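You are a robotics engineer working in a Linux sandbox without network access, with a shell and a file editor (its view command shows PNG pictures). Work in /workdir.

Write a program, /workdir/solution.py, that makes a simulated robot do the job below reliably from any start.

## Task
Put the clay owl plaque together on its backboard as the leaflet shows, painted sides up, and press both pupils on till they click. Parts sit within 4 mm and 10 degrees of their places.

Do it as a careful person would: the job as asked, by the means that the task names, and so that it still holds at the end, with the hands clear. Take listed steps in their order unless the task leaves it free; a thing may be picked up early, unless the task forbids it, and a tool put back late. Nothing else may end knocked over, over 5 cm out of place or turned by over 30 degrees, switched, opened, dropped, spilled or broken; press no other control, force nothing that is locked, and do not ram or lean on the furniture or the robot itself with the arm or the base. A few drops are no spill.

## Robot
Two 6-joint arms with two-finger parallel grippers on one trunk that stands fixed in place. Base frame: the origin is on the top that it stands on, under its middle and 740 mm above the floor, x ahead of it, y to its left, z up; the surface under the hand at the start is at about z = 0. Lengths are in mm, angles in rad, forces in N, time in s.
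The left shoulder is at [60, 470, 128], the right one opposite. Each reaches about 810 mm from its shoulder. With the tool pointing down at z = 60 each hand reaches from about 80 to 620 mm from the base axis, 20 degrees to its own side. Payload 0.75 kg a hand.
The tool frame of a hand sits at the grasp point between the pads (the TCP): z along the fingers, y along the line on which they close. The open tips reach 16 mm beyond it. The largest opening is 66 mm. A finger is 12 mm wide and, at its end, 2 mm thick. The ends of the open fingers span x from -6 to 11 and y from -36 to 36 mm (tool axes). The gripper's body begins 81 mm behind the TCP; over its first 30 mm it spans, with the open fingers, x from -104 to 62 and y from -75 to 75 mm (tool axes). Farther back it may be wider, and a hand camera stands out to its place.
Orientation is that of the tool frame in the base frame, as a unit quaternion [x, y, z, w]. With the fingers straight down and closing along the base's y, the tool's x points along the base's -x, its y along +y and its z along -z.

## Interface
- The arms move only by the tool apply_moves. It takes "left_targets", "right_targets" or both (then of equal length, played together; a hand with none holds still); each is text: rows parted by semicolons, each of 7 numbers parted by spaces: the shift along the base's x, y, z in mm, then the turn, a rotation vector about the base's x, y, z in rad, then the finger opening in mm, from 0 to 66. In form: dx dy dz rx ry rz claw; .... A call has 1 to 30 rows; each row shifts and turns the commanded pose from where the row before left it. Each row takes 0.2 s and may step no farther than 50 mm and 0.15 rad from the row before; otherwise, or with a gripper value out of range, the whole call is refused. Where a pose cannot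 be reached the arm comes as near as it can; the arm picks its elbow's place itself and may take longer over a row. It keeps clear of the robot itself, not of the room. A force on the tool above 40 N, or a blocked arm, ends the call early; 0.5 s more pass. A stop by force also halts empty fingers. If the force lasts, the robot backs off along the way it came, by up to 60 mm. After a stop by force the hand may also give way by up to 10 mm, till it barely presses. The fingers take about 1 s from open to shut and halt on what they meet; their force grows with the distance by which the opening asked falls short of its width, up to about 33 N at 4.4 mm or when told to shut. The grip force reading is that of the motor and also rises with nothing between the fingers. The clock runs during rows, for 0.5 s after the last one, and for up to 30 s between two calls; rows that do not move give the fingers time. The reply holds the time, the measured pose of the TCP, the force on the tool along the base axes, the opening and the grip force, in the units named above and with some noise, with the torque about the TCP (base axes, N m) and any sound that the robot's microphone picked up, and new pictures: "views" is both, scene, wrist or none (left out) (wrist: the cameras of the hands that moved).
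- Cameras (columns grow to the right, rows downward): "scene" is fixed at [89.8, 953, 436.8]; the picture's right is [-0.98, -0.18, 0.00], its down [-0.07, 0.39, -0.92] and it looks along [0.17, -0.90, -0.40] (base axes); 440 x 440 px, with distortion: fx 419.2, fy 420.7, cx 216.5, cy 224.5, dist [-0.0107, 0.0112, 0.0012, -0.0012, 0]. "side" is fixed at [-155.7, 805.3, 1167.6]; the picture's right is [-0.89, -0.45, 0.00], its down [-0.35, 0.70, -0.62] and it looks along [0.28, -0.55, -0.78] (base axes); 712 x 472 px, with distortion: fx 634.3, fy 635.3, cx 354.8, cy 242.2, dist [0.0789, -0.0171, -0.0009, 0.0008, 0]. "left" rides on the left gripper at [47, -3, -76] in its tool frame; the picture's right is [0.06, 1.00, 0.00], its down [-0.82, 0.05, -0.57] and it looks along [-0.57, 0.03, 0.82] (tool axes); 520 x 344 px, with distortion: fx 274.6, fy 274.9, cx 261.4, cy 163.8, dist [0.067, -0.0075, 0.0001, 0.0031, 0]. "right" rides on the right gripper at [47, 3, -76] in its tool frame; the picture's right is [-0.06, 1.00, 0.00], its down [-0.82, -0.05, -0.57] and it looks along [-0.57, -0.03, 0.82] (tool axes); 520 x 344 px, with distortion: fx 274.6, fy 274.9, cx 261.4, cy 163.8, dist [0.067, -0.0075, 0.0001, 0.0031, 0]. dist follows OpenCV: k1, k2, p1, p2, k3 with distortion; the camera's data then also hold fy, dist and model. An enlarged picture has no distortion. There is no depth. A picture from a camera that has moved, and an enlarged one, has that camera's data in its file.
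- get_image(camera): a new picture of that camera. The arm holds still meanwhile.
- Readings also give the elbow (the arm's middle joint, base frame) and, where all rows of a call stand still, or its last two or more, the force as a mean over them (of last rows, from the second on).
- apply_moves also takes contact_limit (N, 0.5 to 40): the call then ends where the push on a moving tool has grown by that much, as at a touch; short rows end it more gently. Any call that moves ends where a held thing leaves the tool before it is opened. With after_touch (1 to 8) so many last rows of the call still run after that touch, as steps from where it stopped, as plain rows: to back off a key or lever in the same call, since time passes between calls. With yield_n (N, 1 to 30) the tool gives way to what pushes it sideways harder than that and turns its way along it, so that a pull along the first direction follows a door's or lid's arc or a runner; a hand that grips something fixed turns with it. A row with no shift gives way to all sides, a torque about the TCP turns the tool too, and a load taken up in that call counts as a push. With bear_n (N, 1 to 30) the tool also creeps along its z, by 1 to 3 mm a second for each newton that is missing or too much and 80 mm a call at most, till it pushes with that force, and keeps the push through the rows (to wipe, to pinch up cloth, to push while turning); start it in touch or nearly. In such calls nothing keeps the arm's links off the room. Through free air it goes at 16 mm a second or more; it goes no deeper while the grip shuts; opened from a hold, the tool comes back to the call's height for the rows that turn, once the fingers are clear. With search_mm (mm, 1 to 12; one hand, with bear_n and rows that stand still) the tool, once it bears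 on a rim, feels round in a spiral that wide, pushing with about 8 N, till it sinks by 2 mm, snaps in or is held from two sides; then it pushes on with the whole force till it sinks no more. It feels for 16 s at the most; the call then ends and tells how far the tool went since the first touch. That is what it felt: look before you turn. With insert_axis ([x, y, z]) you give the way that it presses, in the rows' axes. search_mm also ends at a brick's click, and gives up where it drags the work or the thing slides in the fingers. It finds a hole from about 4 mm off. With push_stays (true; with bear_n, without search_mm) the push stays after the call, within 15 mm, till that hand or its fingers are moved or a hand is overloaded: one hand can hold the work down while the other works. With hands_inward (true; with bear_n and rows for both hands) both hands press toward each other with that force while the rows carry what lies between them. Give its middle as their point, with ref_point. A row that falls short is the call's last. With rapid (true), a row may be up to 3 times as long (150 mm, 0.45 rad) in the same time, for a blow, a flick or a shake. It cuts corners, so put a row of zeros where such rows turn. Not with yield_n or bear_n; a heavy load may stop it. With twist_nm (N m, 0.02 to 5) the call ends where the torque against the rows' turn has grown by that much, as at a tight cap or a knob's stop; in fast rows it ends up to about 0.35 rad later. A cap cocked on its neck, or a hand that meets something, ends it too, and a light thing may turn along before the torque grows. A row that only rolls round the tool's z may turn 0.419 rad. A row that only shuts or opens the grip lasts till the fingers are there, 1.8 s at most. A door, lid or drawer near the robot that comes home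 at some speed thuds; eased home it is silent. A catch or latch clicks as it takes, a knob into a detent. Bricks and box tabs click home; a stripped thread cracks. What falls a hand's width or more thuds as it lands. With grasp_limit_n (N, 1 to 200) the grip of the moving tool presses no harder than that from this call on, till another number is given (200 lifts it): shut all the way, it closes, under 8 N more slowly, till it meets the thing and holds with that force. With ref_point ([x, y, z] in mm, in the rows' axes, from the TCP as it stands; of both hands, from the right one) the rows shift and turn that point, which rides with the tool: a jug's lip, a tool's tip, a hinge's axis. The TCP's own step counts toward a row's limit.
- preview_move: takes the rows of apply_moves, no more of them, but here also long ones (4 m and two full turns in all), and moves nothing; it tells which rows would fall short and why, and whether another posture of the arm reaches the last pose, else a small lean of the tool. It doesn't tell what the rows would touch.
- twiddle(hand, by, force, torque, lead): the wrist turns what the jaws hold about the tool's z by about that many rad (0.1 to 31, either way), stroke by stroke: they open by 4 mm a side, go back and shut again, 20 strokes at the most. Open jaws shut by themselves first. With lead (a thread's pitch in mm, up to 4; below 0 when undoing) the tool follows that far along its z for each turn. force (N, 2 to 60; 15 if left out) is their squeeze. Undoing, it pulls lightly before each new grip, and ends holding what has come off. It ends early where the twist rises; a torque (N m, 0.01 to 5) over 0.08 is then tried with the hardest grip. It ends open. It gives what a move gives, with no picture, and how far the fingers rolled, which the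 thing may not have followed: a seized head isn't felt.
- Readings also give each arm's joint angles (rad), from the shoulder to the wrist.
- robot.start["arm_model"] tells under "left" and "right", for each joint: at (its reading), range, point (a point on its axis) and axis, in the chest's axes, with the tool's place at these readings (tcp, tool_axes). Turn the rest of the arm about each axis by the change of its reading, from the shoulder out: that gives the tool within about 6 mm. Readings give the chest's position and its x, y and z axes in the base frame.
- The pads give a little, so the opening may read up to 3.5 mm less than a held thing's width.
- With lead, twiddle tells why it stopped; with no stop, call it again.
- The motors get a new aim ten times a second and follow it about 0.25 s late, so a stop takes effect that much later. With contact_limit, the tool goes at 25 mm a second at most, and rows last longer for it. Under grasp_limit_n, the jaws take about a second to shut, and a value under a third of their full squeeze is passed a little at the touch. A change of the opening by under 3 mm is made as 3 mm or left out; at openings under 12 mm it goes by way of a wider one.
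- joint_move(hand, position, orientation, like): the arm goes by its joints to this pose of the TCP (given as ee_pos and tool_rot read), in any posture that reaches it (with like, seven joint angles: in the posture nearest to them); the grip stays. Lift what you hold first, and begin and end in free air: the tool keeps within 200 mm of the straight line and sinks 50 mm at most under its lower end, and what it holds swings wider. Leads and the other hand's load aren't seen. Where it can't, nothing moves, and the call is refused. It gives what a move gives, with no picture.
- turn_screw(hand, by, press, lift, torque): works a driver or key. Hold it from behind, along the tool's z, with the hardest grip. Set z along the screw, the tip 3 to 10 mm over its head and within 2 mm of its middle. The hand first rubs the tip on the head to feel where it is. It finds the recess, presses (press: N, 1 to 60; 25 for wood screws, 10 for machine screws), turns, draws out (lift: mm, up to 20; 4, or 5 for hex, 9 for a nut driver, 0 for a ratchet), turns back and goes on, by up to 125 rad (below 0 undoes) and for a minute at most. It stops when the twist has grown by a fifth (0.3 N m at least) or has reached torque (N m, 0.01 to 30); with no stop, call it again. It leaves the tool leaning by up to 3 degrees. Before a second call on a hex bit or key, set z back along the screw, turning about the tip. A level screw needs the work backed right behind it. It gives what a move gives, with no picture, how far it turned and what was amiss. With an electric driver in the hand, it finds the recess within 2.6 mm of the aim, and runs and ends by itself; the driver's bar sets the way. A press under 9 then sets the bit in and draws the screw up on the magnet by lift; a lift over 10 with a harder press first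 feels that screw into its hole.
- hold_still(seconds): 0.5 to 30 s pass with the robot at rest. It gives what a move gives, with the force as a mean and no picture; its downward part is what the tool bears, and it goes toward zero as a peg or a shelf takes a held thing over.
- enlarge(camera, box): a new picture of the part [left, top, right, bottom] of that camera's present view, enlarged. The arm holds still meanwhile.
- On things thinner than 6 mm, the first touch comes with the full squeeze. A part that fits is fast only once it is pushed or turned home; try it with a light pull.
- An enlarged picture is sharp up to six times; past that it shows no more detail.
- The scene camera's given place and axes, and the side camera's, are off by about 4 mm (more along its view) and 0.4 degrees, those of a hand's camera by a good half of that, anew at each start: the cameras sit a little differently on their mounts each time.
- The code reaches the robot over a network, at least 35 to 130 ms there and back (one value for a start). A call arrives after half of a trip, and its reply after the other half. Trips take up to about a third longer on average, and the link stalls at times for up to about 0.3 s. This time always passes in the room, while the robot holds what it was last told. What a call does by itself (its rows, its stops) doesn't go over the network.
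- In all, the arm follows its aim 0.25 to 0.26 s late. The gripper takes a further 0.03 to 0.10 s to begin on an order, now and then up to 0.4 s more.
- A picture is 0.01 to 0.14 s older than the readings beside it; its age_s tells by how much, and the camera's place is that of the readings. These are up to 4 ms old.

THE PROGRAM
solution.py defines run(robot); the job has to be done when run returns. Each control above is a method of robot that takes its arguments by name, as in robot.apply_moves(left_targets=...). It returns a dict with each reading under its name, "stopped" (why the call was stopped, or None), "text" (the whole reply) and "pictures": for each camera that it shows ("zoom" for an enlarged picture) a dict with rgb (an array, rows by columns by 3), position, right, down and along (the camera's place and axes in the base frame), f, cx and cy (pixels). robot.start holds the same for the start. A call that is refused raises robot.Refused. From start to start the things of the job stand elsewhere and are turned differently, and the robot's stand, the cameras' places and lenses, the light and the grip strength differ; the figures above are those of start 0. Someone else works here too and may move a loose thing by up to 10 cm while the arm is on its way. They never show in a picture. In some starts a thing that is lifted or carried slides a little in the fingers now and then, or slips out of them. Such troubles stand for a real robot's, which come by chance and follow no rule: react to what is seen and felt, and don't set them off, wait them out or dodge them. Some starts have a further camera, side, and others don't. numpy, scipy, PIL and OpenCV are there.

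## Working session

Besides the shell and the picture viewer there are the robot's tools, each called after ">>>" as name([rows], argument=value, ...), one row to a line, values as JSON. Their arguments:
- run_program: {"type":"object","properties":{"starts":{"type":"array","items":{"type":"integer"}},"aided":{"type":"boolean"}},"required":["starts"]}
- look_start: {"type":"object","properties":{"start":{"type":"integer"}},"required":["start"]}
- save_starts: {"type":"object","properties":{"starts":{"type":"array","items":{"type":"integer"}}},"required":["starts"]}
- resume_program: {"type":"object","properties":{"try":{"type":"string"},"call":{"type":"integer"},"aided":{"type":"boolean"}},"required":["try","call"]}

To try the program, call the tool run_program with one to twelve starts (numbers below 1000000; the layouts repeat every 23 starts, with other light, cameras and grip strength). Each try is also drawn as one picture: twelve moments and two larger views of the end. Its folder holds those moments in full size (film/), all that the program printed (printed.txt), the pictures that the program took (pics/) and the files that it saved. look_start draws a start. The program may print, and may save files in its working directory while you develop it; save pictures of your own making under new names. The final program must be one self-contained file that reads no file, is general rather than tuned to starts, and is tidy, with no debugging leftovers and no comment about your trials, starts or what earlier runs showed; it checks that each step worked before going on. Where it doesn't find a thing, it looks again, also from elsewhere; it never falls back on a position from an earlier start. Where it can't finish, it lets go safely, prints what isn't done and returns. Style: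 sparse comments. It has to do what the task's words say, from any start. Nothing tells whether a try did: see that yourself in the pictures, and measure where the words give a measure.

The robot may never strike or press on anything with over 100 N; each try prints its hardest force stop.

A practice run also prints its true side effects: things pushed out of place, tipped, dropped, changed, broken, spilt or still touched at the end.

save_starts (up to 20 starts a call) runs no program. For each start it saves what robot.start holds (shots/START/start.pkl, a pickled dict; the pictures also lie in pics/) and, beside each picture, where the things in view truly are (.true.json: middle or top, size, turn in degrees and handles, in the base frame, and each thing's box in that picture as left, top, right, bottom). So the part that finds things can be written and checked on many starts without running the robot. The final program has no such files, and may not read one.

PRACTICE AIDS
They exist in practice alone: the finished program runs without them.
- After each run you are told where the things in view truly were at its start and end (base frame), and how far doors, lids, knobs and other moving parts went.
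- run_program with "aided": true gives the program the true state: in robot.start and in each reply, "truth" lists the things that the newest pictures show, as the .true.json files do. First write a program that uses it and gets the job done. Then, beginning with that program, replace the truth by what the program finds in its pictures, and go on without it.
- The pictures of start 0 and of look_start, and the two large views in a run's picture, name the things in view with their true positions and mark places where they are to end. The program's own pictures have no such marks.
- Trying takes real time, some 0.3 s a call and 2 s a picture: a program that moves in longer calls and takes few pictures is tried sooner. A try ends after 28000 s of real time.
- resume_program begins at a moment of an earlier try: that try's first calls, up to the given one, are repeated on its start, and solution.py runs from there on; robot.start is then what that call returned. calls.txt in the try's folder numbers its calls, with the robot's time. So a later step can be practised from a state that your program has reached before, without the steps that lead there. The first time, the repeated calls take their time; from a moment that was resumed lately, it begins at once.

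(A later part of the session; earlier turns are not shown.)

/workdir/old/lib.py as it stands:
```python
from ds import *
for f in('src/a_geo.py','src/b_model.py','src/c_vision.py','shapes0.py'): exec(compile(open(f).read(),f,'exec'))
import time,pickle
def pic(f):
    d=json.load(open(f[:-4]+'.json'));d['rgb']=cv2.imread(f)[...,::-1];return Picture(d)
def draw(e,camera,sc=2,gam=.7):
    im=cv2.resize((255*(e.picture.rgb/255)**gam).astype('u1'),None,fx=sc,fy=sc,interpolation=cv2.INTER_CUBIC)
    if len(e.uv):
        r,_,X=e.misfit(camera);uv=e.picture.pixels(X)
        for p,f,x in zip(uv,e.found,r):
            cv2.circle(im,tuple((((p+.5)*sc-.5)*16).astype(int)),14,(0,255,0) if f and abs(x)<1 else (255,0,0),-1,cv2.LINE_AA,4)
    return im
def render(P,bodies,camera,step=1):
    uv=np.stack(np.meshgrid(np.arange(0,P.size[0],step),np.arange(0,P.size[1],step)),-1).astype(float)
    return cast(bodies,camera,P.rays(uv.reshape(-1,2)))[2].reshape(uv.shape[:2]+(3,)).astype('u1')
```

```bash
cd /workdir && cat src/i_job.py | sed -n 1,330p
```

```text
# ---------------------------------------------------------------- the job

class Setback(Exception):
    """A step didn't work and is to be tried afresh."""


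def say(*words):
    pass


class Job:
    def __init__(self, robot):
        self.bench, self.room = Bench(robot), Room()
        self.planner, self.arms = Planner(self.bench, self.room), self.bench.arms
        self.seats = [seat for step in leaflet_steps() for seat in step]
        self.backboard, self.active, self.attempt, self.outlooks = backboard(), self.arms[0], None, []
        self.surveyed, self.inspected, self.board_lost, self.fallen = False, False, False, None
        for arm in self.arms:
            picture = Picture(robot.start["pictures"][arm.side])
            picture.lens = arm.lens
            self.bench.calibrate(arm, picture)

    # moving

    def travel(self, arm, goal):
        self.active, arm.parked = arm, False
        arm.sync()
        arm.glide(self.planner.route(arm, goal))

    def park(self, arms):
        for arm in arms:
            if not arm.parked:
                self.travel(arm, aimed(290, 430 * arm.sign, 210, 0, -0.35))
                arm.parked = True

    def go(self, arm, goal):
        self.park(other for other in self.arms if other is not arm)
        self.travel(arm, goal)

    def approach(self, arm, target, points, tolerance):
        """Comes down to the target's level with some points of the tool over their places; returns their miss."""
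        for _ in range(18):
            height = arm.tool[2, 3] - target[2, 3]
            miss = norm((apply(arm.tool, points) - apply(target, points))[:, :2], axis=1).max()
            if height < -1 or height < 1.5 and miss < tolerance:
                break
            if arm.push - arm.free_push > 20:
                raise Setback("the hand has met something")
            step = 0 if miss > tolerance and height < 4.5 else np.clip(0.55 * height, 2.5, 12)
            arm.steer(raised(target, height - step))
        say("  approach", _, round(miss, 1), round(height, 1))
        return miss

    def sink(self, arm, target, limit):
        """Lowers the tool to the target; False if something bears it up before, with limit newtons."""
        level = arm.tool[2, 3]
        while arm.tool[2, 3] > target[2, 3] + 0.6:
            behind = arm.tool[2, 3] - level
            if behind > 6 + limit or behind > 2 and arm.push - arm.free_push > limit:
                return False
            miss = between(arm.tool, target)[:3]
            step = np.r_[0.6 * (miss[:2] - np.clip(miss[:2], -0.3, 0.3)), np.clip(miss[2], -4, -1.5), 0, 0, 0]
            height = arm.tool[2, 3]
            arm.nudge(step)
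            level = level + step[2] if arm.tool[2, 3] > height + 0.6 * step[2] else arm.tool[2, 3]
        return True

    def lift(self, arm, height):
        arm.glide(arm.leg(arm.tool, raised(arm.tool, height), 12))

    # looking

    def due(self):
        return collections.Counter(seat.kind for seat in self.seats if not seat.piece)

    def discard(self, piece):
        if piece in self.bench.loose:
            say("  lost sight of", piece.kind.name, piece.edges)
            self.bench.loose.remove(piece)
            self.room.forget(piece.place, 140)

    def look(self, arm, slack=0.0):
        picture = arm.picture()
        self.bench.drift(arm)
        for piece in self.bench.update(arm, picture, slack):
            self.discard(piece)
        say("  look", arm.side[0], [(b.kind.name[:9], int(b.edges), round(float(b.support), 2)) for b in
            self.bench.plaque + [arm.held] if b and (b.edges > 15 and b.support < 0.8)])
        return picture

    def scan(self, arm, picture):
        """Notes the room and any pieces in a picture that aren't known for sure."""
        bench, due, hand = self.bench, self.due(), self.bench.hand(arm)
        known = bench.plaque + [p for p in bench.loose if p.merit > SURE and (p.edges < 25 or p.support > 0.8)]
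        chart = Chart(picture, arm.table_tone, hand, known)
        fresh = []
        for piece in chart.pieces(picture, due, known + hand):
            rivals = [p for p in bench.loose if norm(p.place - piece.place) < 0.5 * max(p.kind.span, piece.kind.span)]
            if all(p.merit < piece.merit or p.support < piece.support - 0.08 for p in rivals):
                say("  found", piece.kind.name, piece.place.round(), round(piece.support, 2), round(piece.merit, 2))
                kept = next((p for p in rivals if p.kind is piece.kind), piece)
                vars(kept).update(vars(piece), tries=kept.tries)
                bench.loose = [p for p in bench.loose if p not in rivals] + [kept]
                fresh += [kept] if kept.merit > SURE else []
        for kind in due:
            ranked = sorted((p for p in bench.loose if p.kind is kind), key=lambda p: -p.merit - (p in fresh))
            for piece in ranked[due[kind]:]:
                bench.loose.remove(piece)
                self.room.forget(piece.place, 40)
        self.room.note(Chart(picture, arm.table_tone, hand, bench.plaque + bench.loose), due)

    def find_board(self, arm, picture):
        """Looks for the board anywhere in a picture and takes the mounted pieces along to it."""
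        bench, best = self.bench, None
        first, doubt, board = bench.board is None, bench.doubt, bench.board or Piece(self.backboard, np.eye(4), None)
        bench.board, places = board, {b: b.T for b in [board] + bench.mounted}
        for _, T in Chart(picture, arm.table_tone, bench.hand(arm), []).guesses(self.backboard, whole=False):
            for body in places:
                body.T = T @ inv(places[board]) @ places[body]
            bench.doubt = doubt.copy()
            bench.loosen_board(12, 6)
            result = bench.trial(arm, picture, bench.plaque + bench.hand(arm))
            proof = sum(result[0][b].edges * (result[0][b].support - 0.6) for b in places)
            if result[0][board].seen(0.75, 100) and (not best or proof > best[0]):
                best = proof, {b: b.T for b in places}, result
        bench.doubt = doubt
        for body in places:
            body.T = (best[1] if best else places)[body]
        if best:
            bench.accept(arm, picture, *best[2])
        elif first:
            bench.board = None
        return bool(best)

    def meet_board(self, arm, views=3):
        """Looks at the board from several sides, which also shows how far the arm's readings are off."""
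        bench, good = self.bench, 0
        for x, y, z, heading in ((260, 20, 205, 0), (370, 150, 190, -1.5), (300, 0, 170, 0.7), (320, 60, 230, 0),
                                 (220, 80, 230, -0.5), (400, 60, 200, -2.4), (230, -30, 200, 0.3)):
            arm.claw = WIDE
            self.go(arm, aimed(x, y * arm.sign, z, heading * arm.sign, -0.35))
            picture = arm.picture()
            bench.drift(arm)
            if not arm.calibrated:
                bench.calibrate(arm, picture)
            if not good:
                arm.table_tone = table_tone(picture)
            result = bench.board and bench.trial(arm, picture, bench.plaque + bench.hand(arm), 10)
            if result and result[0][bench.board].seen(0.8, 100):
                bench.accept(arm, picture, *result)
            elif good or not self.find_board(arm, picture):
                say("  no board")
                continue
            good += 1
            say("  board", bench.board.T[:2, 3].round(), round(bench.board.support, 2),
                (arm.errors * np.r_[[1 / DEG] * 6, 1, 1, 1]).round(1))
            if good == views:
                self.scan(arm, picture)
                return
        if not good:
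            raise Setback("the backboard is not to be seen")

    def map_outlooks(self, arm, picture):
        """Poses from which to search the table, and how well each shows each spot."""
        free = 1 - grown(picture.cover(self.bench.hand(arm)), 4).astype(np.uint8)
        free[[0, -1]] = free[:, [0, -1]] = 0
        quality = np.minimum(cv2.distanceTransform(free, cv2.DIST_L2, 3) / 45, 1)
        spots = np.dstack([Room.SPOTS[::2, ::2], np.full(Room.SPOTS[::2, ::2].shape[:2], 10)])
        for x, y, z, heading in itertools.product((190, 260, 330, 400), range(-30, 400, 80), (190, 250), HEADINGS[::3]):
            T = aimed(x, y * arm.sign, z, heading, -0.3)
            if arm.strain(T, -np.inf) == 0 and norm(T[:2, 3] - arm.shoulder[:2]) > 220:
                X = apply(inv(T @ arm.lens), spots)
                shown = lookup(quality, picture.pixels(X)) * (X[..., 2] > 30) * (norm(X, axis=-1) < 1.8 * z + 100)
                self.outlooks.append((arm, T, shown.astype(np.float16)))

    def view(self, arm, T):
        arm.claw, self.attempt = WIDE, (arm, T)
        self.go(arm, T)
        self.attempt = None
        picture = self.look(arm, 16)
        self.scan(arm, picture)
        return picture

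    def lacking(self, kinds):
        return self.due() & kinds - collections.Counter(p.kind for p in self.bench.loose)

    def search(self, kinds, views):
        """Looks round till enough pieces of these kinds are known."""
        for _ in range(views):
            if not self.lacking(kinds):
                return
            wanted = self.room.wanted()[::2, ::2]
            ranked = sorted(self.outlooks, key=lambda o: -np.sum(wanted * o[2]) * (1 + (o[0] is self.active)))
            arm, T, shown = next((o for o in ranked if self.planner.posture(o[0], o[1:2]) < 3), ranked[0])
            self.view(arm, T)
            self.room.looked += 0.15 * cv2.resize(shown.astype(np.float32), self.room.looked.shape[::-1])

    def hunt(self, seat, place):
        """Looks for a seat's piece that has fallen near a place; if it stands on edge, also at one of its faces."""
        bench, kind = self.bench, seat.kind
        wanted = collections.Counter({kind: self.due()[kind]})

        def spy(arm, T, guess):
            say("  hunt", kind.name, place.round())
            picture = self.view(arm, T)
            self.planner.failed.append((arm, T))
            known = bench.plaque + bench.loose
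            if self.lacking(wanted):
                return find_stray(picture, arm.table_tone, kind, bench.hand(arm), known, place, guess)

        for vantage in self.planner.vantages(place):
            stray = self.lacking(wanted) and spy(*vantage, self.seat_pose(seat))
            if stray and on_edge(stray.T):
                stray = spy(*self.planner.vantages(stray.place, stray.T[:3, 2])[0], stray.T)
            if stray and self.lacking(wanted):
                bench.loose.append(stray)

    # handling

    def seat_pose(self, seat):
        if seat.host:
            return seat.host.piece.T @ inv(seat.host.T) @ seat.T
        return self.bench.board.T @ seat.T

    def take(self, piece, grasp, opening):
        arm, planned = grasp.arm, piece.T

        def place():
            unturned = rot(np.cross(planned[:3, 2], piece.T[:3, 2])) @ planned[:3, :3]
            return pose(piece.T[:3, 3], unturned) if piece.kind.round else piece.T

        arm.claw, self.attempt = opening if piece.merit > SURE else WIDE, (arm, planned @ grasp.hold)
        caution = 10 * (piece.own is FREE) + 15 * (grasp.tilt in STEEP)
        failures = sum(norm(T[:2, 3] - piece.place) < piece.kind.span for _, T in self.planner.failed)
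        self.go(arm, raised(planned @ grasp.hold @ STANDOFF, caution))
        picture = self.look(arm, 36)
        self.scan(arm, picture)
        if piece not in self.bench.loose or not piece.seen(max(0.5, 0.65 - 0.05 * failures), 20):
            self.discard(piece)
            raise Setback("it isn't where it was")
        if upended(picture, piece, self.bench.hand(arm) + self.bench.plaque):
            self.fallen = piece.place
            self.discard(piece)
            raise Setback("it lies the other way up")
        self.attempt = None
        cost, opening = self.planner.taking(grasp, place(), self.planner.relief(piece.place, 1.5, piece))
        if cost == NEVER or norm(between(planned, place()) / spread(14, 14, 10, 10)) > 1:
            raise Setback("it lies otherwise than planned for")
        arm.claw, self.attempt = opening, (arm, place() @ grasp.hold)
        arm.glide(arm.leg(arm.tool, raised(place() @ grasp.hold, 24 + caution), 16))
        self.look(arm, 4)
        if piece not in self.bench.loose:
            raise Setback("it has moved")
        target = place() @ grasp.hold
        room = (opening - grasp.width) / 2
        above = pose(12 * unit(UP - target[2, 1] * target[:3, 1])) @ target
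        if self.approach(arm, above, TIP[None], min(1.5, room - 2)) > min(3.5, room - 1):
            raise Setback("the hand won't settle over it")
        if not self.sink(arm, target, 5) and arm.tool[2, 3] > target[2, 3] + 3:
            raise Setback("the fingers have landed on something")
        arm.grip(0)
        say("  gripped", arm.opening, "of", grasp.width, "miss", between(arm.tool, target)[:3].round(1))
        if not -4.5 < arm.opening - grasp.width < 2.5:
            raise Setback("the fingers didn't close on it as they should")
        self.bench.loose.remove(piece)
        arm.held, piece.carried, piece.width, self.fallen = piece, True, grasp.width, None
        piece.T = inv(arm.tool) @ place()
        piece.T[1, 3] = inv(grasp.hold)[1, 3]
        self.lift(arm, 22)
        self.check_hold(arm)

    def check_hold(self, arm):
        """Finds how the piece sits in the fingers now, and returns the picture."""
        piece, before = arm.held, arm.held.T
        piece.own = spread(2, 2, 3, 3)
        picture = self.look(arm, 10)
        if arm.opening < piece.width - 8:
            raise Setback("it has slipped out")
        if not piece.seen(0.8, 12):
            tries = []
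            backdrop = self.bench.hand(arm)[:2] + [Body(b.model, b.T, measured=False) for b in self.bench.plaque]
            slips = [pose((x, 0, z), rot_y(a * DEG)) for a in range(-45, 46, 15) for x in (-8, 0, 8) for z in (-3, 4)]
            for slip in slips + [flat(0, 0, twist * DEG) for twist in (-22, -11, 11, 22)]:
                tries.append(Body(piece.model, PADS @ slip @ inv(PADS) @ before, spread(4, 4, 8, 4), carried=True))
                fit(picture, Body(None, arm.tool), backdrop + tries[-1:], np.eye(1), (8, 4, 2.5), 12)
            best = max(tries, key=lambda b: (b.support - 0.6) * b.edges ** 0.5)
            if best.seen(max(0.75, piece.support + 0.15), 12):
                piece.T, piece.support, piece.edges = best.T, best.support, best.edges
        say("  hold", (between(before, piece.T) * [1, 1, 1, 57, 57, 57]).round(1), piece.edges, round(piece.support, 2))
        return picture

    def check_board(self, arm):
        """Looks at the plaque, and at the piece held over it."""
        picture, plaque = self.check_hold(arm) if arm.held else self.look(arm, 10), self.bench.plaque
        if sum(b.edges * (b.support - 0.5) for b in plaque) < 8 and not self.find_board(arm, picture):
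            self.board_lost = True
            raise Setback("the backboard isn't where it was")
        if arm.held and not arm.held.seen(0.6, 12):
            raise Setback("it sits askew in the fingers")

    def let_go(self, arm, T, own):
        """Opens the fingers; the piece is expected to come to rest at T."""
        piece, arm.held = arm.held, None
        piece.carried, piece.T, piece.own = False, T, own
        self.bench.loose.append(piece)
        arm.grip(piece.width + SLACK)

    def set_down(self, arm, T):
        self.attempt = arm, T @ inv(arm.held.T)
        self.go(arm, raised(T, 30) @ inv(arm.held.T))
        self.check_hold(arm)
        if self.planner.posture(arm, [T @ inv(arm.held.T)]) == NEVER:
            raise Setback("it has turned in the fingers")
        self.approach(arm, raised(T, 5) @ inv(arm.held.T), TIP[None], 3)
        self.sink(arm, raised(T, 0.5) @ inv(arm.held.T), 4)
        piece, T, self.attempt = arm.held, arm.tool @ arm.held.T, None
        self.let_go(arm, flat(*T[:2, 3], yaw_of(T)), ON_TABLE)
        if lean_of(T) > 0.5:
            self.fallen = piece.place
            self.discard(piece)
        self.lift(arm, 35)

    def adopt(self, seat, piece):
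        """Counts a piece as mounted if it was just seen to lie on this seat, or heard to click onto it."""
        T = self.seat_pose(seat)
        miss = between(flat(*T[:2, 3], yaw_of(piece.T if piece.kind.round else T), T[2, 3]), piece.T)
        say("  seated", (miss * [1, 1, 1, 57, 57, 57]).round(1), piece.edges, round(piece.support, 2))
        seen = piece in self.bench.loose and piece.seen(0.55, 15) and all(abs(miss) < spread(2.8, 3 + seat.snaps, 7, 9))
```

```bash
cd /workdir && cat src/i_job.py | sed -n 330,620p
```

```text
        seen = piece in self.bench.loose and piece.seen(0.55, 15) and all(abs(miss) < spread(2.8, 3 + seat.snaps, 7, 9))
        if seen or self.clicked(seat):
            piece.T = flat(*piece.T[:2, 3], yaw_of(piece.T), T[2, 3] + seat.snaps * miss[2]) if seen else T
            piece.own = spread(0.6, 1, 0.05, 1) if seat.snaps else ON_PEGS
            self.bench.loose = [p for p in self.bench.loose if p is not piece]
            self.bench.mounted.append(piece)
            seat.piece, self.fallen = piece, None
        return bool(seat.piece)

    def confirm(self, seat, piece):
        """Looks from other sides whether a piece lies on its seat."""
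        self.fallen = self.seat_pose(seat)[:2, 3]
        for arm, vantage in self.planner.vantages(self.fallen):
            self.discard(piece)
            arm.claw = WIDE
            self.go(arm, vantage)
            self.check_board(arm)
            piece.T, piece.own = self.seat_pose(seat), NEAR_SEAT
            self.bench.loose.append(piece)
            self.look(arm, 6)
            if self.adopt(seat, piece):
                return
        self.discard(piece)
        raise Setback("it doesn't sit on its pegs")

    def insert(self, arm, seat, place):
        """Threads the held piece onto its pegs and lowers it as far as the fingers can go along."""
        piece = arm.held

        def tool_for(z):
            tool = raised(place(), z - place()[2, 3]) @ inv(piece.T)
            if arm.strain(tool, self.room.wall) > 0.03:
                raise Setback("held like this, it can't be set on")
            return tool

        for _ in range(3):
            self.go(arm, self.planner.highest(arm, tool_for(HOVER), *self.planner.headroom(arm, [tool_for(HOVER)])))
            self.check_board(arm)
            if norm(between(arm.tool, tool_for(HOVER)) / spread(15, 200, 10, 10)) < 1:
                break
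        for offset in (0, 0, 1.2, -1.2):
            if (arm.tool @ piece.T)[2, 3] > seat.tips + 25:
                arm.steer(tool_for(seat.tips + 20))
            arm.steer(tool_for(seat.tips + 9))
            self.check_board(arm)
            aside = pose(offset * rot_z(heading_of(arm.tool))[:, 0])
            if self.approach(arm, aside @ tool_for(seat.tips + 0.5), apply(piece.T, piece.kind.sockets), 0.8) < 1.8:
                T = place()
                drop = self.planner.drop(inv(piece.T), piece.width, T, self.planner.relief(T[:3, 3], 0.8))
                level = min(T[2, 3] + drop, seat.tips - 4)
                self.sink(arm, aside @ tool_for(level + 0.3), 9)
                say("  sunk", (arm.tool @ piece.T)[2, 3] < level + 1, "drop", round(drop, 1), (between(T, arm.tool @ piece.T) * [1, 1, 1, 57, 57, 57]).round(1), arm.push)
                self.check_hold(arm)
                if self.clicked(seat) or (arm.tool @ piece.T)[2, 3] < max(level + 1.5, seat.tips - 5):
                    return
            self.lift(arm, seat.tips + 14 - (arm.tool @ piece.T)[2, 3])
        raise Setback("it won't go on its pegs")

    def mount(self, arm, seat):
        piece = arm.held
        piece.tries += 1
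        relief = self.planner.relief(self.seat_pose(seat)[:3, 3], 0.8)
        cost, T = self.planner.seating(arm, piece.kind, inv(piece.T), piece.width, self.seat_pose(seat), relief)
        if cost == NEVER:
            raise Setback("held like this, it can't be set on")
        turn, self.attempt = inv(self.seat_pose(seat)) @ T, (arm, T @ inv(piece.T))
        self.insert(arm, seat, lambda: self.seat_pose(seat) @ turn)
        self.fallen, self.attempt = T[:2, 3], None
        self.let_go(arm, self.seat_pose(seat) @ turn, NEAR_SEAT)
        self.lift(arm, HOVER + 12 - T[2, 3])
        arm.grip(WIDE)
        self.look(arm, 6)
        if not self.adopt(seat, piece):
            self.confirm(seat, piece)

    def clicks(self):
        return sum(arm.clicks for arm in self.arms)

    def clicked(self, seat):
        return seat.snaps and self.clicks() > seat.clicks_before

    def done(self, seat):
        return bool(seat.piece) and (not seat.snaps or self.clicked(seat))

    def press(self, seat):
        """Pushes on a pupil, with the fingertips a little apart, till it clicks."""
        pupil = seat.piece
        arm, tool = self.planner.pressing(pupil)
        before, arm.claw, self.attempt = pupil.T[:3, 3], WIDE, (arm, tool)
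        self.go(arm, tool @ STANDOFF)
        self.check_board(arm)
        if pupil.edges >= 15 and pupil.support < 0.45:
            self.bench.mounted.remove(pupil)
            seat.piece, self.attempt = None, None
            return self.confirm(seat, pupil)
        arm.grip(7)
        arm.glide(arm.leg(arm.tool, raised(pose(pupil.T[:3, 3] - before) @ tool, 16), 16))
        self.check_board(arm)
        tool = pose(pupil.T[:3, 3] - before) @ tool
        if self.approach(arm, raised(tool, 5), TIP[None], 0.8) > 1.8:
            raise Setback("the hand won't settle over it")
        self.sink(arm, raised(tool, -2), 4)
        seat.presses += 1
        for _ in range(24):
            miss = between(tool, arm.tool)
            say("  dome", miss[:3].round(1), arm.reply[arm.side + "_mean force"], arm.opening)
            if self.done(seat) or norm(miss[:2]) > 4.5 or miss[2] < -5:
                break
            # A slow push may meet the force stop too early, as that counts the joints' friction too.
            if seat.presses > 1 and miss[2] < 2 and arm.push > 12:
                arm.bear(min(10 + 4 * seat.presses, 26))
                break
            arm.bear(2)
        self.lift(arm, 30)
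        if not self.done(seat):
            raise Setback("it hasn't clicked")

    def drag(self, piece):
        """Slides a piece that the fingers can't get round to where they can."""
        cost, way = self.planner.shift(piece)
        options = [o for o in self.planner.touches(piece, piece.T) if o[0] + cost < NEVER
                   and self.planner.posture(o[1], [pose(way) @ o[2]]) < NEVER]
        if not options:
            return False
        _, arm, tool = options[0]
        say("drag", piece.kind.name, cost, way, options[0][0], lean_of(tool @ DOWN))
        before, arm.claw, self.attempt = piece.place, WIDE, (arm, tool)
        self.go(arm, raised(tool @ STANDOFF, 10))
        self.look(arm, 36)
        if piece not in self.bench.loose or norm(piece.place - before) > 12:
            raise Setback("it isn't where it was")
        tool = flat(*piece.place - before) @ tool
        arm.grip(0)
        arm.glide(arm.leg(arm.tool, raised(tool, 24), 16))
        self.approach(arm, raised(tool, 12), TIP[None], 3)
        self.sink(arm, raised(tool, 3), 3)
        arm.wipe(way, 3)
        self.lift(arm, 50)
        arm.grip(WIDE)
        self.bench.loose.remove(piece)
        self.scan(arm, self.look(arm, 16))
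        self.fallen = before + way[:2]
        self.room.forget(before, 90)
        return True

    def fetch(self, seat):
        """Takes up a piece for this seat, or else moves one to where it can be taken as needed."""
        if self.fallen is not None:
            self.hunt(seat, self.fallen)
        self.search(collections.Counter([seat.kind]), 8)
        T, pieces = self.seat_pose(seat), [p for p in self.bench.loose if p.kind is seat.kind]
        if not pieces:
            self.fallen = self.bench.board.place if self.fallen is None else self.fallen
            raise Setback("it can't be found")
        strays = [p for p in pieces if p.own is FREE]
        if any(self.adopt(seat, p) for p in strays):
            return
        plans = [self.planner.choose(p, T) for p in strays or pieces]
        cost, piece, grasp, opening, spot = min(plans, key=lambda p: p.cost + norm(p.piece.place - T[:2, 3]) / 200)
        if cost > 24 and self.drag(piece):
            return
        if cost == NEVER:
            self.discard(piece)
            raise Setback("it can't be reached")
        say(seat.kind.name, round(cost, 1), grasp.arm.side, "tilt", round(grasp.tilt / DEG), "open", opening,
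            "relay" if spot is not None else "")
        self.take(piece, grasp, opening)
        if spot is not None:
            self.set_down(grasp.arm, spot)

    def put_aside(self, arm):
        cost, spot = self.planner.resting(arm, arm.held, inv(arm.held.T), arm.tool[:2, 3])
        if cost == NEVER:
            raise Setback("there is no place to set it down")
        self.set_down(arm, spot)

    def recover(self):
        """Gets the hand clear after a setback; a piece that has failed twice to go on is put aside."""
        arm = self.active
        self.bench.loose = [p for p in self.bench.loose if p.own is not NEAR_SEAT]
        arm.send([arm.aim])
        if arm.held and arm.opening < arm.held.width - 8:
            self.fallen = (arm.tool @ arm.held.T @ pose(arm.held.model.middle))[:2, 3]
            self.room.forget(self.fallen, 140)
            say("  dropped", arm.held.kind.name, arm.tool[:3, 3].round())
            arm.held = None
        if not arm.held:
            arm.grip(max(arm.opening + 6, arm.claw))
        self.lift(arm, np.clip(100 - arm.tool[2, 3], 0, 45))
        if self.board_lost:
            self.meet_board(next(a for a in (arm, *self.arms) if not a.held), 2)
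            self.board_lost = False
        if arm.held and arm.held.tries % 2 == 0:
            self.put_aside(arm)

    def insist(self, what, step, done, tries):
        """Repeats a step till something is done; whatever goes wrong, the hand gets clear and tries afresh."""
        trouble, reason = False, "it took too many attempts"
        for _ in range(tries):
            try:
                if trouble:
                    self.recover()
                    trouble = False
                if not done():
                    step()
                if done():
                    return
            except Exception as error:
                say("  SETBACK", error, "" if isinstance(error, (Setback, Halted)) else traceback.format_exc())
                self.planner.failed += [self.attempt] if self.attempt else []
                trouble, reason, self.attempt = True, error, None
        raise Setback(f"{what}: {reason}")

    def survey(self):
        for arm in self.arms:
            if not any(o[0] is arm for o in self.outlooks):
                self.meet_board(arm)
                self.map_outlooks(arm, arm.picture())
        self.view(self.arms[1], aimed(330, -320, 230, -PI / 2, -0.3))
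        self.search(self.due(), 30)
        self.surveyed = True

    def advance(self, seat):
        holder = next((arm for arm in self.arms if arm.held), None)
        if seat.piece:
            self.press(seat)
        elif holder:
            self.mount(holder, seat)
        else:
            self.fetch(seat)

    def fill(self, seat):
        seat.clicks_before = self.clicks()
        self.insist(seat.kind.name, lambda: self.advance(seat), lambda: self.done(seat), 20)

    def inspect(self):
        """Looks over the plaque from three sides; a piece that has left its seat is due again."""
        supports = collections.defaultdict(list)
        for arm, vantage in self.planner.vantages(self.bench.board.place):
            arm.claw = WIDE
            self.go(arm, vantage)
            self.check_board(arm)
            for seat in self.seats:
                supports[seat] += [seat.piece.support] if seat.piece.edges >= 25 else []
        for seat in self.seats:
            say("  last look", seat.kind.name, np.round(supports[seat], 2))
            if max(supports[seat], default=1) < 0.3:
                self.bench.mounted.remove(seat.piece)
                seat.piece = None
        self.inspected = True

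    def assemble(self):
        self.insist("the first look round", self.survey, lambda: self.surveyed, 6)
        for seat in self.seats:
            self.fill(seat)
        self.insist("the last look", self.inspect, lambda: self.inspected, 3)
        for seat in self.seats:
            if not seat.piece:
                self.fill(seat)

    def clear(self):
        for arm in self.arms:
            if arm.held:
                self.put_aside(arm)
        self.park(self.arms)

    def withdraw(self):
        """Lets go of what is held and takes the hands away."""
        try:
            self.insist("clearing the hands", self.clear, lambda: all(a.parked and not a.held for a in self.arms), 5)
        finally:
            for arm in self.arms:
                if arm.held:
                    self.sink(arm, raised(arm.tool, -apply(arm.tool @ arm.held.T, arm.held.kind.sole)[:, 2].min()), 4)
                    arm.grip(arm.opening + 2 * SLACK)
                    self.lift(arm, 60)


def run(robot):
    job = Job(robot)
    for stage in (job.assemble, job.withdraw):
        try:
            stage()
        except Exception as error:
            print("Stopped at", error)
            say(traceback.format_exc())
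    left = [seat.kind.name for seat in job.seats if not job.done(seat)]
    print("Not done: " + ", ".join(left) if left else "The owl is put together and both pupils have clicked.")
```

```bash
cd /workdir && cat rg.py rc.py t22.py t23.py lib.py final.py build.py
```

```text
# replays logged looks through the current vision; saves supports, poses and what a fresh scan finds
from lk import *
import lib
out={}
for d in sys.argv[2:]:
    K=looks(d);L=replay(d);B=Bench(Fake(L[0][3]));J=thaw(d,min(pickle.load(open(d+'/ck.pkl','rb'))))
    for i,(n,look) in enumerate(K.items()):
        _,side,lens,T,before,state,a,tt=look[:8]
        p,bs,f=scene(L,look,False);arm=B.arms[side=='right'];arm.note(L[n][3]);arm.lens=lens;B.doubt=before[1].copy()
        for x,e in zip(B.arms,before[2]): x.errors=e.copy()
        B.board=bs[0];B.mounted=[b for b in bs if b.where=='mounted'];B.loose=[b for b in bs if b.where=='loose'];arm.held=next((b for b in bs if b.carried),None)
        p.T=arm.tool@lens;B.update(arm,p,*a)
        rec=[(b.kind.name,b.where,b.local(p),b.edges,b.support,b.T) for b in bs];found=None
        if not arm.held and (i<14 or i%3==0):
            hand=B.hand(arm);due={s.kind.name for s in J.seats}-{b.kind.name for b in B.mounted if b.kind.name not in('foot','eye ring','pupil')}
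            found=[(q.kind.name,q.place,yaw_of(q.T),q.support,q.merit) for q in Chart(p,tt,hand,B.plaque).pieces(p,[KINDS[k] for k in sorted(due)],B.plaque+hand)]
        out[d,n]=rec,found,[(b.kind.name,b.place,yaw_of(b.T)) for b in B.loose]
pickle.dump(out,open(f'tmp/rg_{sys.argv[1]}.pkl','wb'))
from lib import *
def load(t): return pickle.load(open(f'tmp/rg_{t}a.pkl','rb'))|pickle.load(open(f'tmp/rg_{t}b.pkl','rb'))
A,B=load(sys.argv[1]),load(sys.argv[2]);S=collections.defaultdict(list);odd=[]
for k in A:
    for a,b in zip(A[k][0],B[k][0]):
        if a[3]>=25 and b[3]>=25:
            near=norm(a[2][:3,3])<140;mid=(0,0,5)
            dv=norm(a[2][:3,3]-b[2][:3,3])
            if near: S[a[0].replace('left ','').replace('right ','').replace('long ','').replace('medium ','').replace('short ',''),a[1]].append((a[4],b[4],dv))
            if (a[4]<0.4)!=(b[4]<0.4) or near and dv>1.2: odd.append((k[0][-2:],k[1],a[0],a[1],int(a[3]),round(float(a[4]),2),round(float(b[4]),2),round(float(dv),1)))
for k,v in sorted(S.items()):
    v=np.array(v);print(k,len(v),'min %.2f>%.2f p5 %.2f>%.2f med %.2f>%.2f  dv med %.2f p95 %.2f'%(*v[:,:2].min(0),*np.percentile(v[:,:2],5,0),*np.median(v[:,:2],0),np.median(v[:,2]),np.percentile(v[:,2],95)))
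for o in odd[:25]: print(o)
for t,X in zip('AB',(A,B)):
    good=bad=sure=0;bl=[]
    for k,(r,found,_) in X.items():
        ref=[x for kk,v in X.items() if kk[0]==k[0] and abs(kk[1]-k[1])<400 for x in v[2]]
        for name,place,yaw,s,m in found or []:
            if any(n==name and norm(p-place)<14 and (name in('pupil','eye ring') or abs(wrap(y-yaw))<.3) for n,p,y in ref): good+=1;sure+=m>SURE
            else: bad+=1;bl.append((k[0][-2:],k[1],name,place.round().tolist(),round(float(s),2),round(float(m),2)))
    print(t,good,sure,bad,bl[:14])
# support of the ordinary fit of held pieces under several tolerances, for the looks that set off the slip search
from lk import *
import re
for d in sorted(glob.glob('runs/03[0-7]*')+glob.glob('runs/040*')):
    try: K=looks(d);L=None;S=open(d+'/say.txt').read()
    except Exception: continue
    for n,k in K.items():
        h=[s for s in k[5] if s[3]=='held']
        if not h or (h[0][5]>=0.8 and h[0][4]>=12): continue
        m=re.search(rf'^{n} +hold \[(.*)\] (\S+) ([\d.]+)',S,re.M)
        if not m: continue
        L=L or replay(d)
        try: p,bs,f=scene(L,k)
        except Exception: continue
        i=[b.carried for b in bs].index(True);e=Edges(p,bs+f);e.search(2.5,0*e.uv);r,_,X=e.misfit();out=[]
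        for tol in (0,0.45,0.6):
            close=e.found&(abs(r)<np.maximum(1,tol*p.f[0]/X[:,2]));clear=(e.body==i)&(close|e.strong);out.append(close[clear].sum()/max(1,clear.sum()))
        v=np.array(m[1].split(),float)
        print(d[5:],n,h[0][0][:12],h[0][4],'%.2f'%h[0][5],'|',' '.join('%.2f'%o for o in out),'| -> %.1f mm %.0f deg'%(norm(v[:3]),norm(v[3:])),m[3],'JUMP'*(abs(float(m[3])-h[0][5])>0.1))
from lk import *
import inspect
src=open('/workdir/tmp/all.py').read();a=src.index('    def search(self, reach, shift)');b=src.index('    def misfit')
import textwrap
exec(textwrap.dedent(src[a:b]).rstrip()+"\n    self.dbg=(score.max(1)>0,fine[k],(b>=a)&(b>=c),steps[1+score.argmax(1)],fine[slope.argmax(1)])\n");Edges.search=search
for a in sys.argv[1:]:
    d,n=a.split(':');d='runs/'+d;p,bs,f=scene(replay(d),looks(d)[int(n)]);i=[b.carried for b in bs].index(True)
    e=Edges(p,bs+f);e.search(2.5,0*e.uv);m=e.body==i;s=np.sign(e.contrast[m,0]);r=e.misfit()[0]
    print(a,'peak',e.dbg[0][m].mean().round(2),'fine ok',e.dbg[2][m].mean().round(2))
    print('  coarse',(e.dbg[3][m]*s));print('  fine  ',(e.dbg[4][m]*s));print('  contr ',abs(e.contrast[m,0]))
import sys,json,pickle,time,glob
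sys.path.insert(0,'/workdir');sys.path.insert(0,'/workdir/src')
import build
exec(compile(build.src,'/workdir/tmp/all.py','exec'));open('/workdir/tmp/all.py','w').write(build.src)
from kin import loadlog
from mont import mont
np.set_printoptions(suppress=True,linewidth=200,precision=1)
def imread(f): return cv2.imread(f)[...,::-1]
def replay(d):
    """the log with pictures attached"""
    L=loadlog(d);groups={}
    for f in glob.glob(d+'/pics/*.png'):
        n,c=f.split('/')[-1][:-4].split('_',1);groups.setdefault(int(n),{})[c]=f
    gs=[groups[k] for k in sorted(groups)];i=0
    for n,name,kw,r,t in L:
        if r['pictures']:
            if i>=len(gs): r['pictures']={};continue
            for c,p in r['pictures'].items(): p['file']=gs[i][c]
            i+=1
    for p in L[0][3]['pictures'].values(): p['rgb']=imread(p['file'])
    return L
class Fake:
    class Refused(Exception): pass
    def __init__(s,start): s.start=start
def shot(arm,r):
    arm.note(r);d=dict(r['pictures'][arm.side]);d['rgb']=imread(d['file']);p=Picture(d);p.lens,p.T=arm.lens,arm.tool@arm.lens;return p
def draw(picture,bodies,sc=1.5,gam=.7):
    im=cv2.resize((255*(picture.rgb/255)**gam).astype('u1'),None,fx=sc,fy=sc,interpolation=cv2.INTER_CUBIC)
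    e=Edges(picture,bodies);e.search(2.5,0*e.uv)
    if len(e.uv):
        r,_,X=e.misfit();uv=picture.pixels(X)
        for p,f,x in zip(uv,e.found,r):
            cv2.circle(im,tuple((((p+.5)*sc-.5)*16).astype(int)),12,(0,255,0) if f and abs(x)<1 else (255,0,0),-1,cv2.LINE_AA,4)
    return im
def thaw(d,n=None):
    s=open('/workdir/src/dev.py').read();exec(s[:s.index('np.set')]+s[s.index('def _thaw'):s.index('_fill=')],globals())
    ck=pickle.load(open(d+'/ck.pkl','rb'));return _thaw(ck[n if n is not None else max(ck)],None)
def roommap(J):
    r=J.room;im=np.zeros(r.bare.shape+(3,),'u1');im[r.bare]=(0,90,0);im[r.taken&~r.bare]=(200,200,200);im[...,0]=np.maximum(im[...,0],(r.relief.heights>0)*120)
    im=cv2.resize(im,None,fx=3,fy=3,interpolation=cv2.INTER_NEAREST)
    for b in J.bench.plaque+J.bench.loose:
        for c in b.model.convex: cv2.polylines(im,[cv2.convexHull(((apply(b.T,c)[:,1::-1]-r.SPOTS[0,0,::-1])/2+1).astype(np.int32))],True,(255,255,0))
    return im[::-1,::-1].copy()
# writes the final solution.py: the sources without the development prints
import ast,re,build
src=build.src;lines=src.split('\n');drop=set()
for n in ast.walk(ast.parse(src)):
    if isinstance(n,ast.Expr) and isinstance(n.value,ast.Call) and getattr(n.value.func,'id','')=='say' or isinstance(n,ast.FunctionDef) and n.name=='say':
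        drop|=set(range(n.lineno-1,n.end_lineno))
s='\n'.join(l for i,l in enumerate(lines) if i not in drop)
s=re.sub(r'\n{4,}','\n\n\n',s);s=re.sub(r'\n+(# -----)',r'\n\n\n\1',s).rstrip()+'\n'
ast.parse(s);open('solution.py','w').write(s)
print(len(s.split('\n')),'lines; long:',[i+1 for i,l in enumerate(s.split('\n')) if len(l)>120])
# unused names
t=ast.parse(s);loads={n.id for n in ast.walk(t) if isinstance(n,ast.Name) and isinstance(n.ctx,ast.Load)};attrs={n.attr for n in ast.walk(t) if isinstance(n,ast.Attribute) and isinstance(n.ctx,ast.Load)}
print('unused defs',[n.name for n in ast.walk(t) if isinstance(n,(ast.FunctionDef,ast.ClassDef)) and n.name not in loads|attrs])
print('unused attrs',{n.attr for n in ast.walk(t) if isinstance(n,ast.Attribute) and isinstance(n.ctx,ast.Store)}-attrs)
print('unused globals',{n.id for b in t.body if isinstance(b,ast.Assign) for n in ast.walk(b) if isinstance(n,ast.Name) and isinstance(n.ctx,ast.Store)}-loads)
for f in ast.walk(t):
    if isinstance(f,ast.FunctionDef):
        st={n.id for n in ast.walk(f) if isinstance(n,ast.Name) and isinstance(n.ctx,ast.Store)}|{a.arg for a in f.args.args}
        u=st-{n.id for n in ast.walk(f) if isinstance(n,ast.Name) and isinstance(n.ctx,ast.Load)}-{'_','self'}
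        if u: print(f.name,u)
import builtins
stores={n.id for n in ast.walk(t) if isinstance(n,ast.Name) and isinstance(n.ctx,ast.Store)}|{n.name for n in ast.walk(t) if isinstance(n,(ast.FunctionDef,ast.ClassDef,ast.ExceptHandler))}|{n.arg for n in ast.walk(t) if isinstance(n,ast.arg)}|{(a.asname or a.name) for n in ast.walk(t) if isinstance(n,(ast.Import,ast.ImportFrom)) for a in n.names}
print('undefined',loads-stores-set(dir(builtins)))
import sys,os,pickle,base64
parts=['a_geo','b_model','c_vision','d_shapes','e_arm','f_room','g_find','h_plan','i_job']
src=''.join(open(f'/workdir/src/{p}.py').read() for p in parts)
if __name__=='__main__':
    for extra in sys.argv[1:]:
        if ':' in extra:
            d,n=extra.split(':');src+='\nCK=%r\n'%base64.b85encode(pickle.load(open(f'runs/{d}/ck.pkl','rb'))[int(n)])
        else: src+='\n'+open(f'/workdir/src/{extra}.py').read()
    open('/workdir/solution.py','w').write(src)
```

```bash
cd /workdir && python3 final.py && (time (python3 rg.py 3a runs/040_start67 runs/037_start18 & python3 rg.py 3b runs/040_start61 runs/040_start59; wait)) 2>&1 | tail -5
```

```text
2028 lines; long: []
unused defs []
unused attrs set()
unused globals set()
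undefined set()

real	4m53.256s
user	9m36.878s
sys	0m2.842s
```

```bash
cd /workdir && python3 endv.py runs/040_start59 runs/040_start61 runs/040_start62 runs/040_start63 runs/040_start65 runs/040_start66 runs/040_start67 runs/040_start68 runs/040_start74 runs/040_start75; cat endv.py
```

```text
import sys,glob,cv2,numpy as np
sys.path.insert(0,'/workdir/src');from mont import mont
ims=[]
for d in sys.argv[1:]:
    fs=sorted(glob.glob(d+'/pics/*.png'),key=lambda f:int(f.split('/')[-1].split('_')[0]))[-3:]
    for f in fs:
        im=cv2.imread(f)[...,::-1];im=(255*(im/255)**.75).astype('u1').copy();cv2.putText(im,d.split('/')[-1],(4,14),0,.5,(255,255,0));ims.append(im)
mont(ims,'tmp/a.png',3)
```

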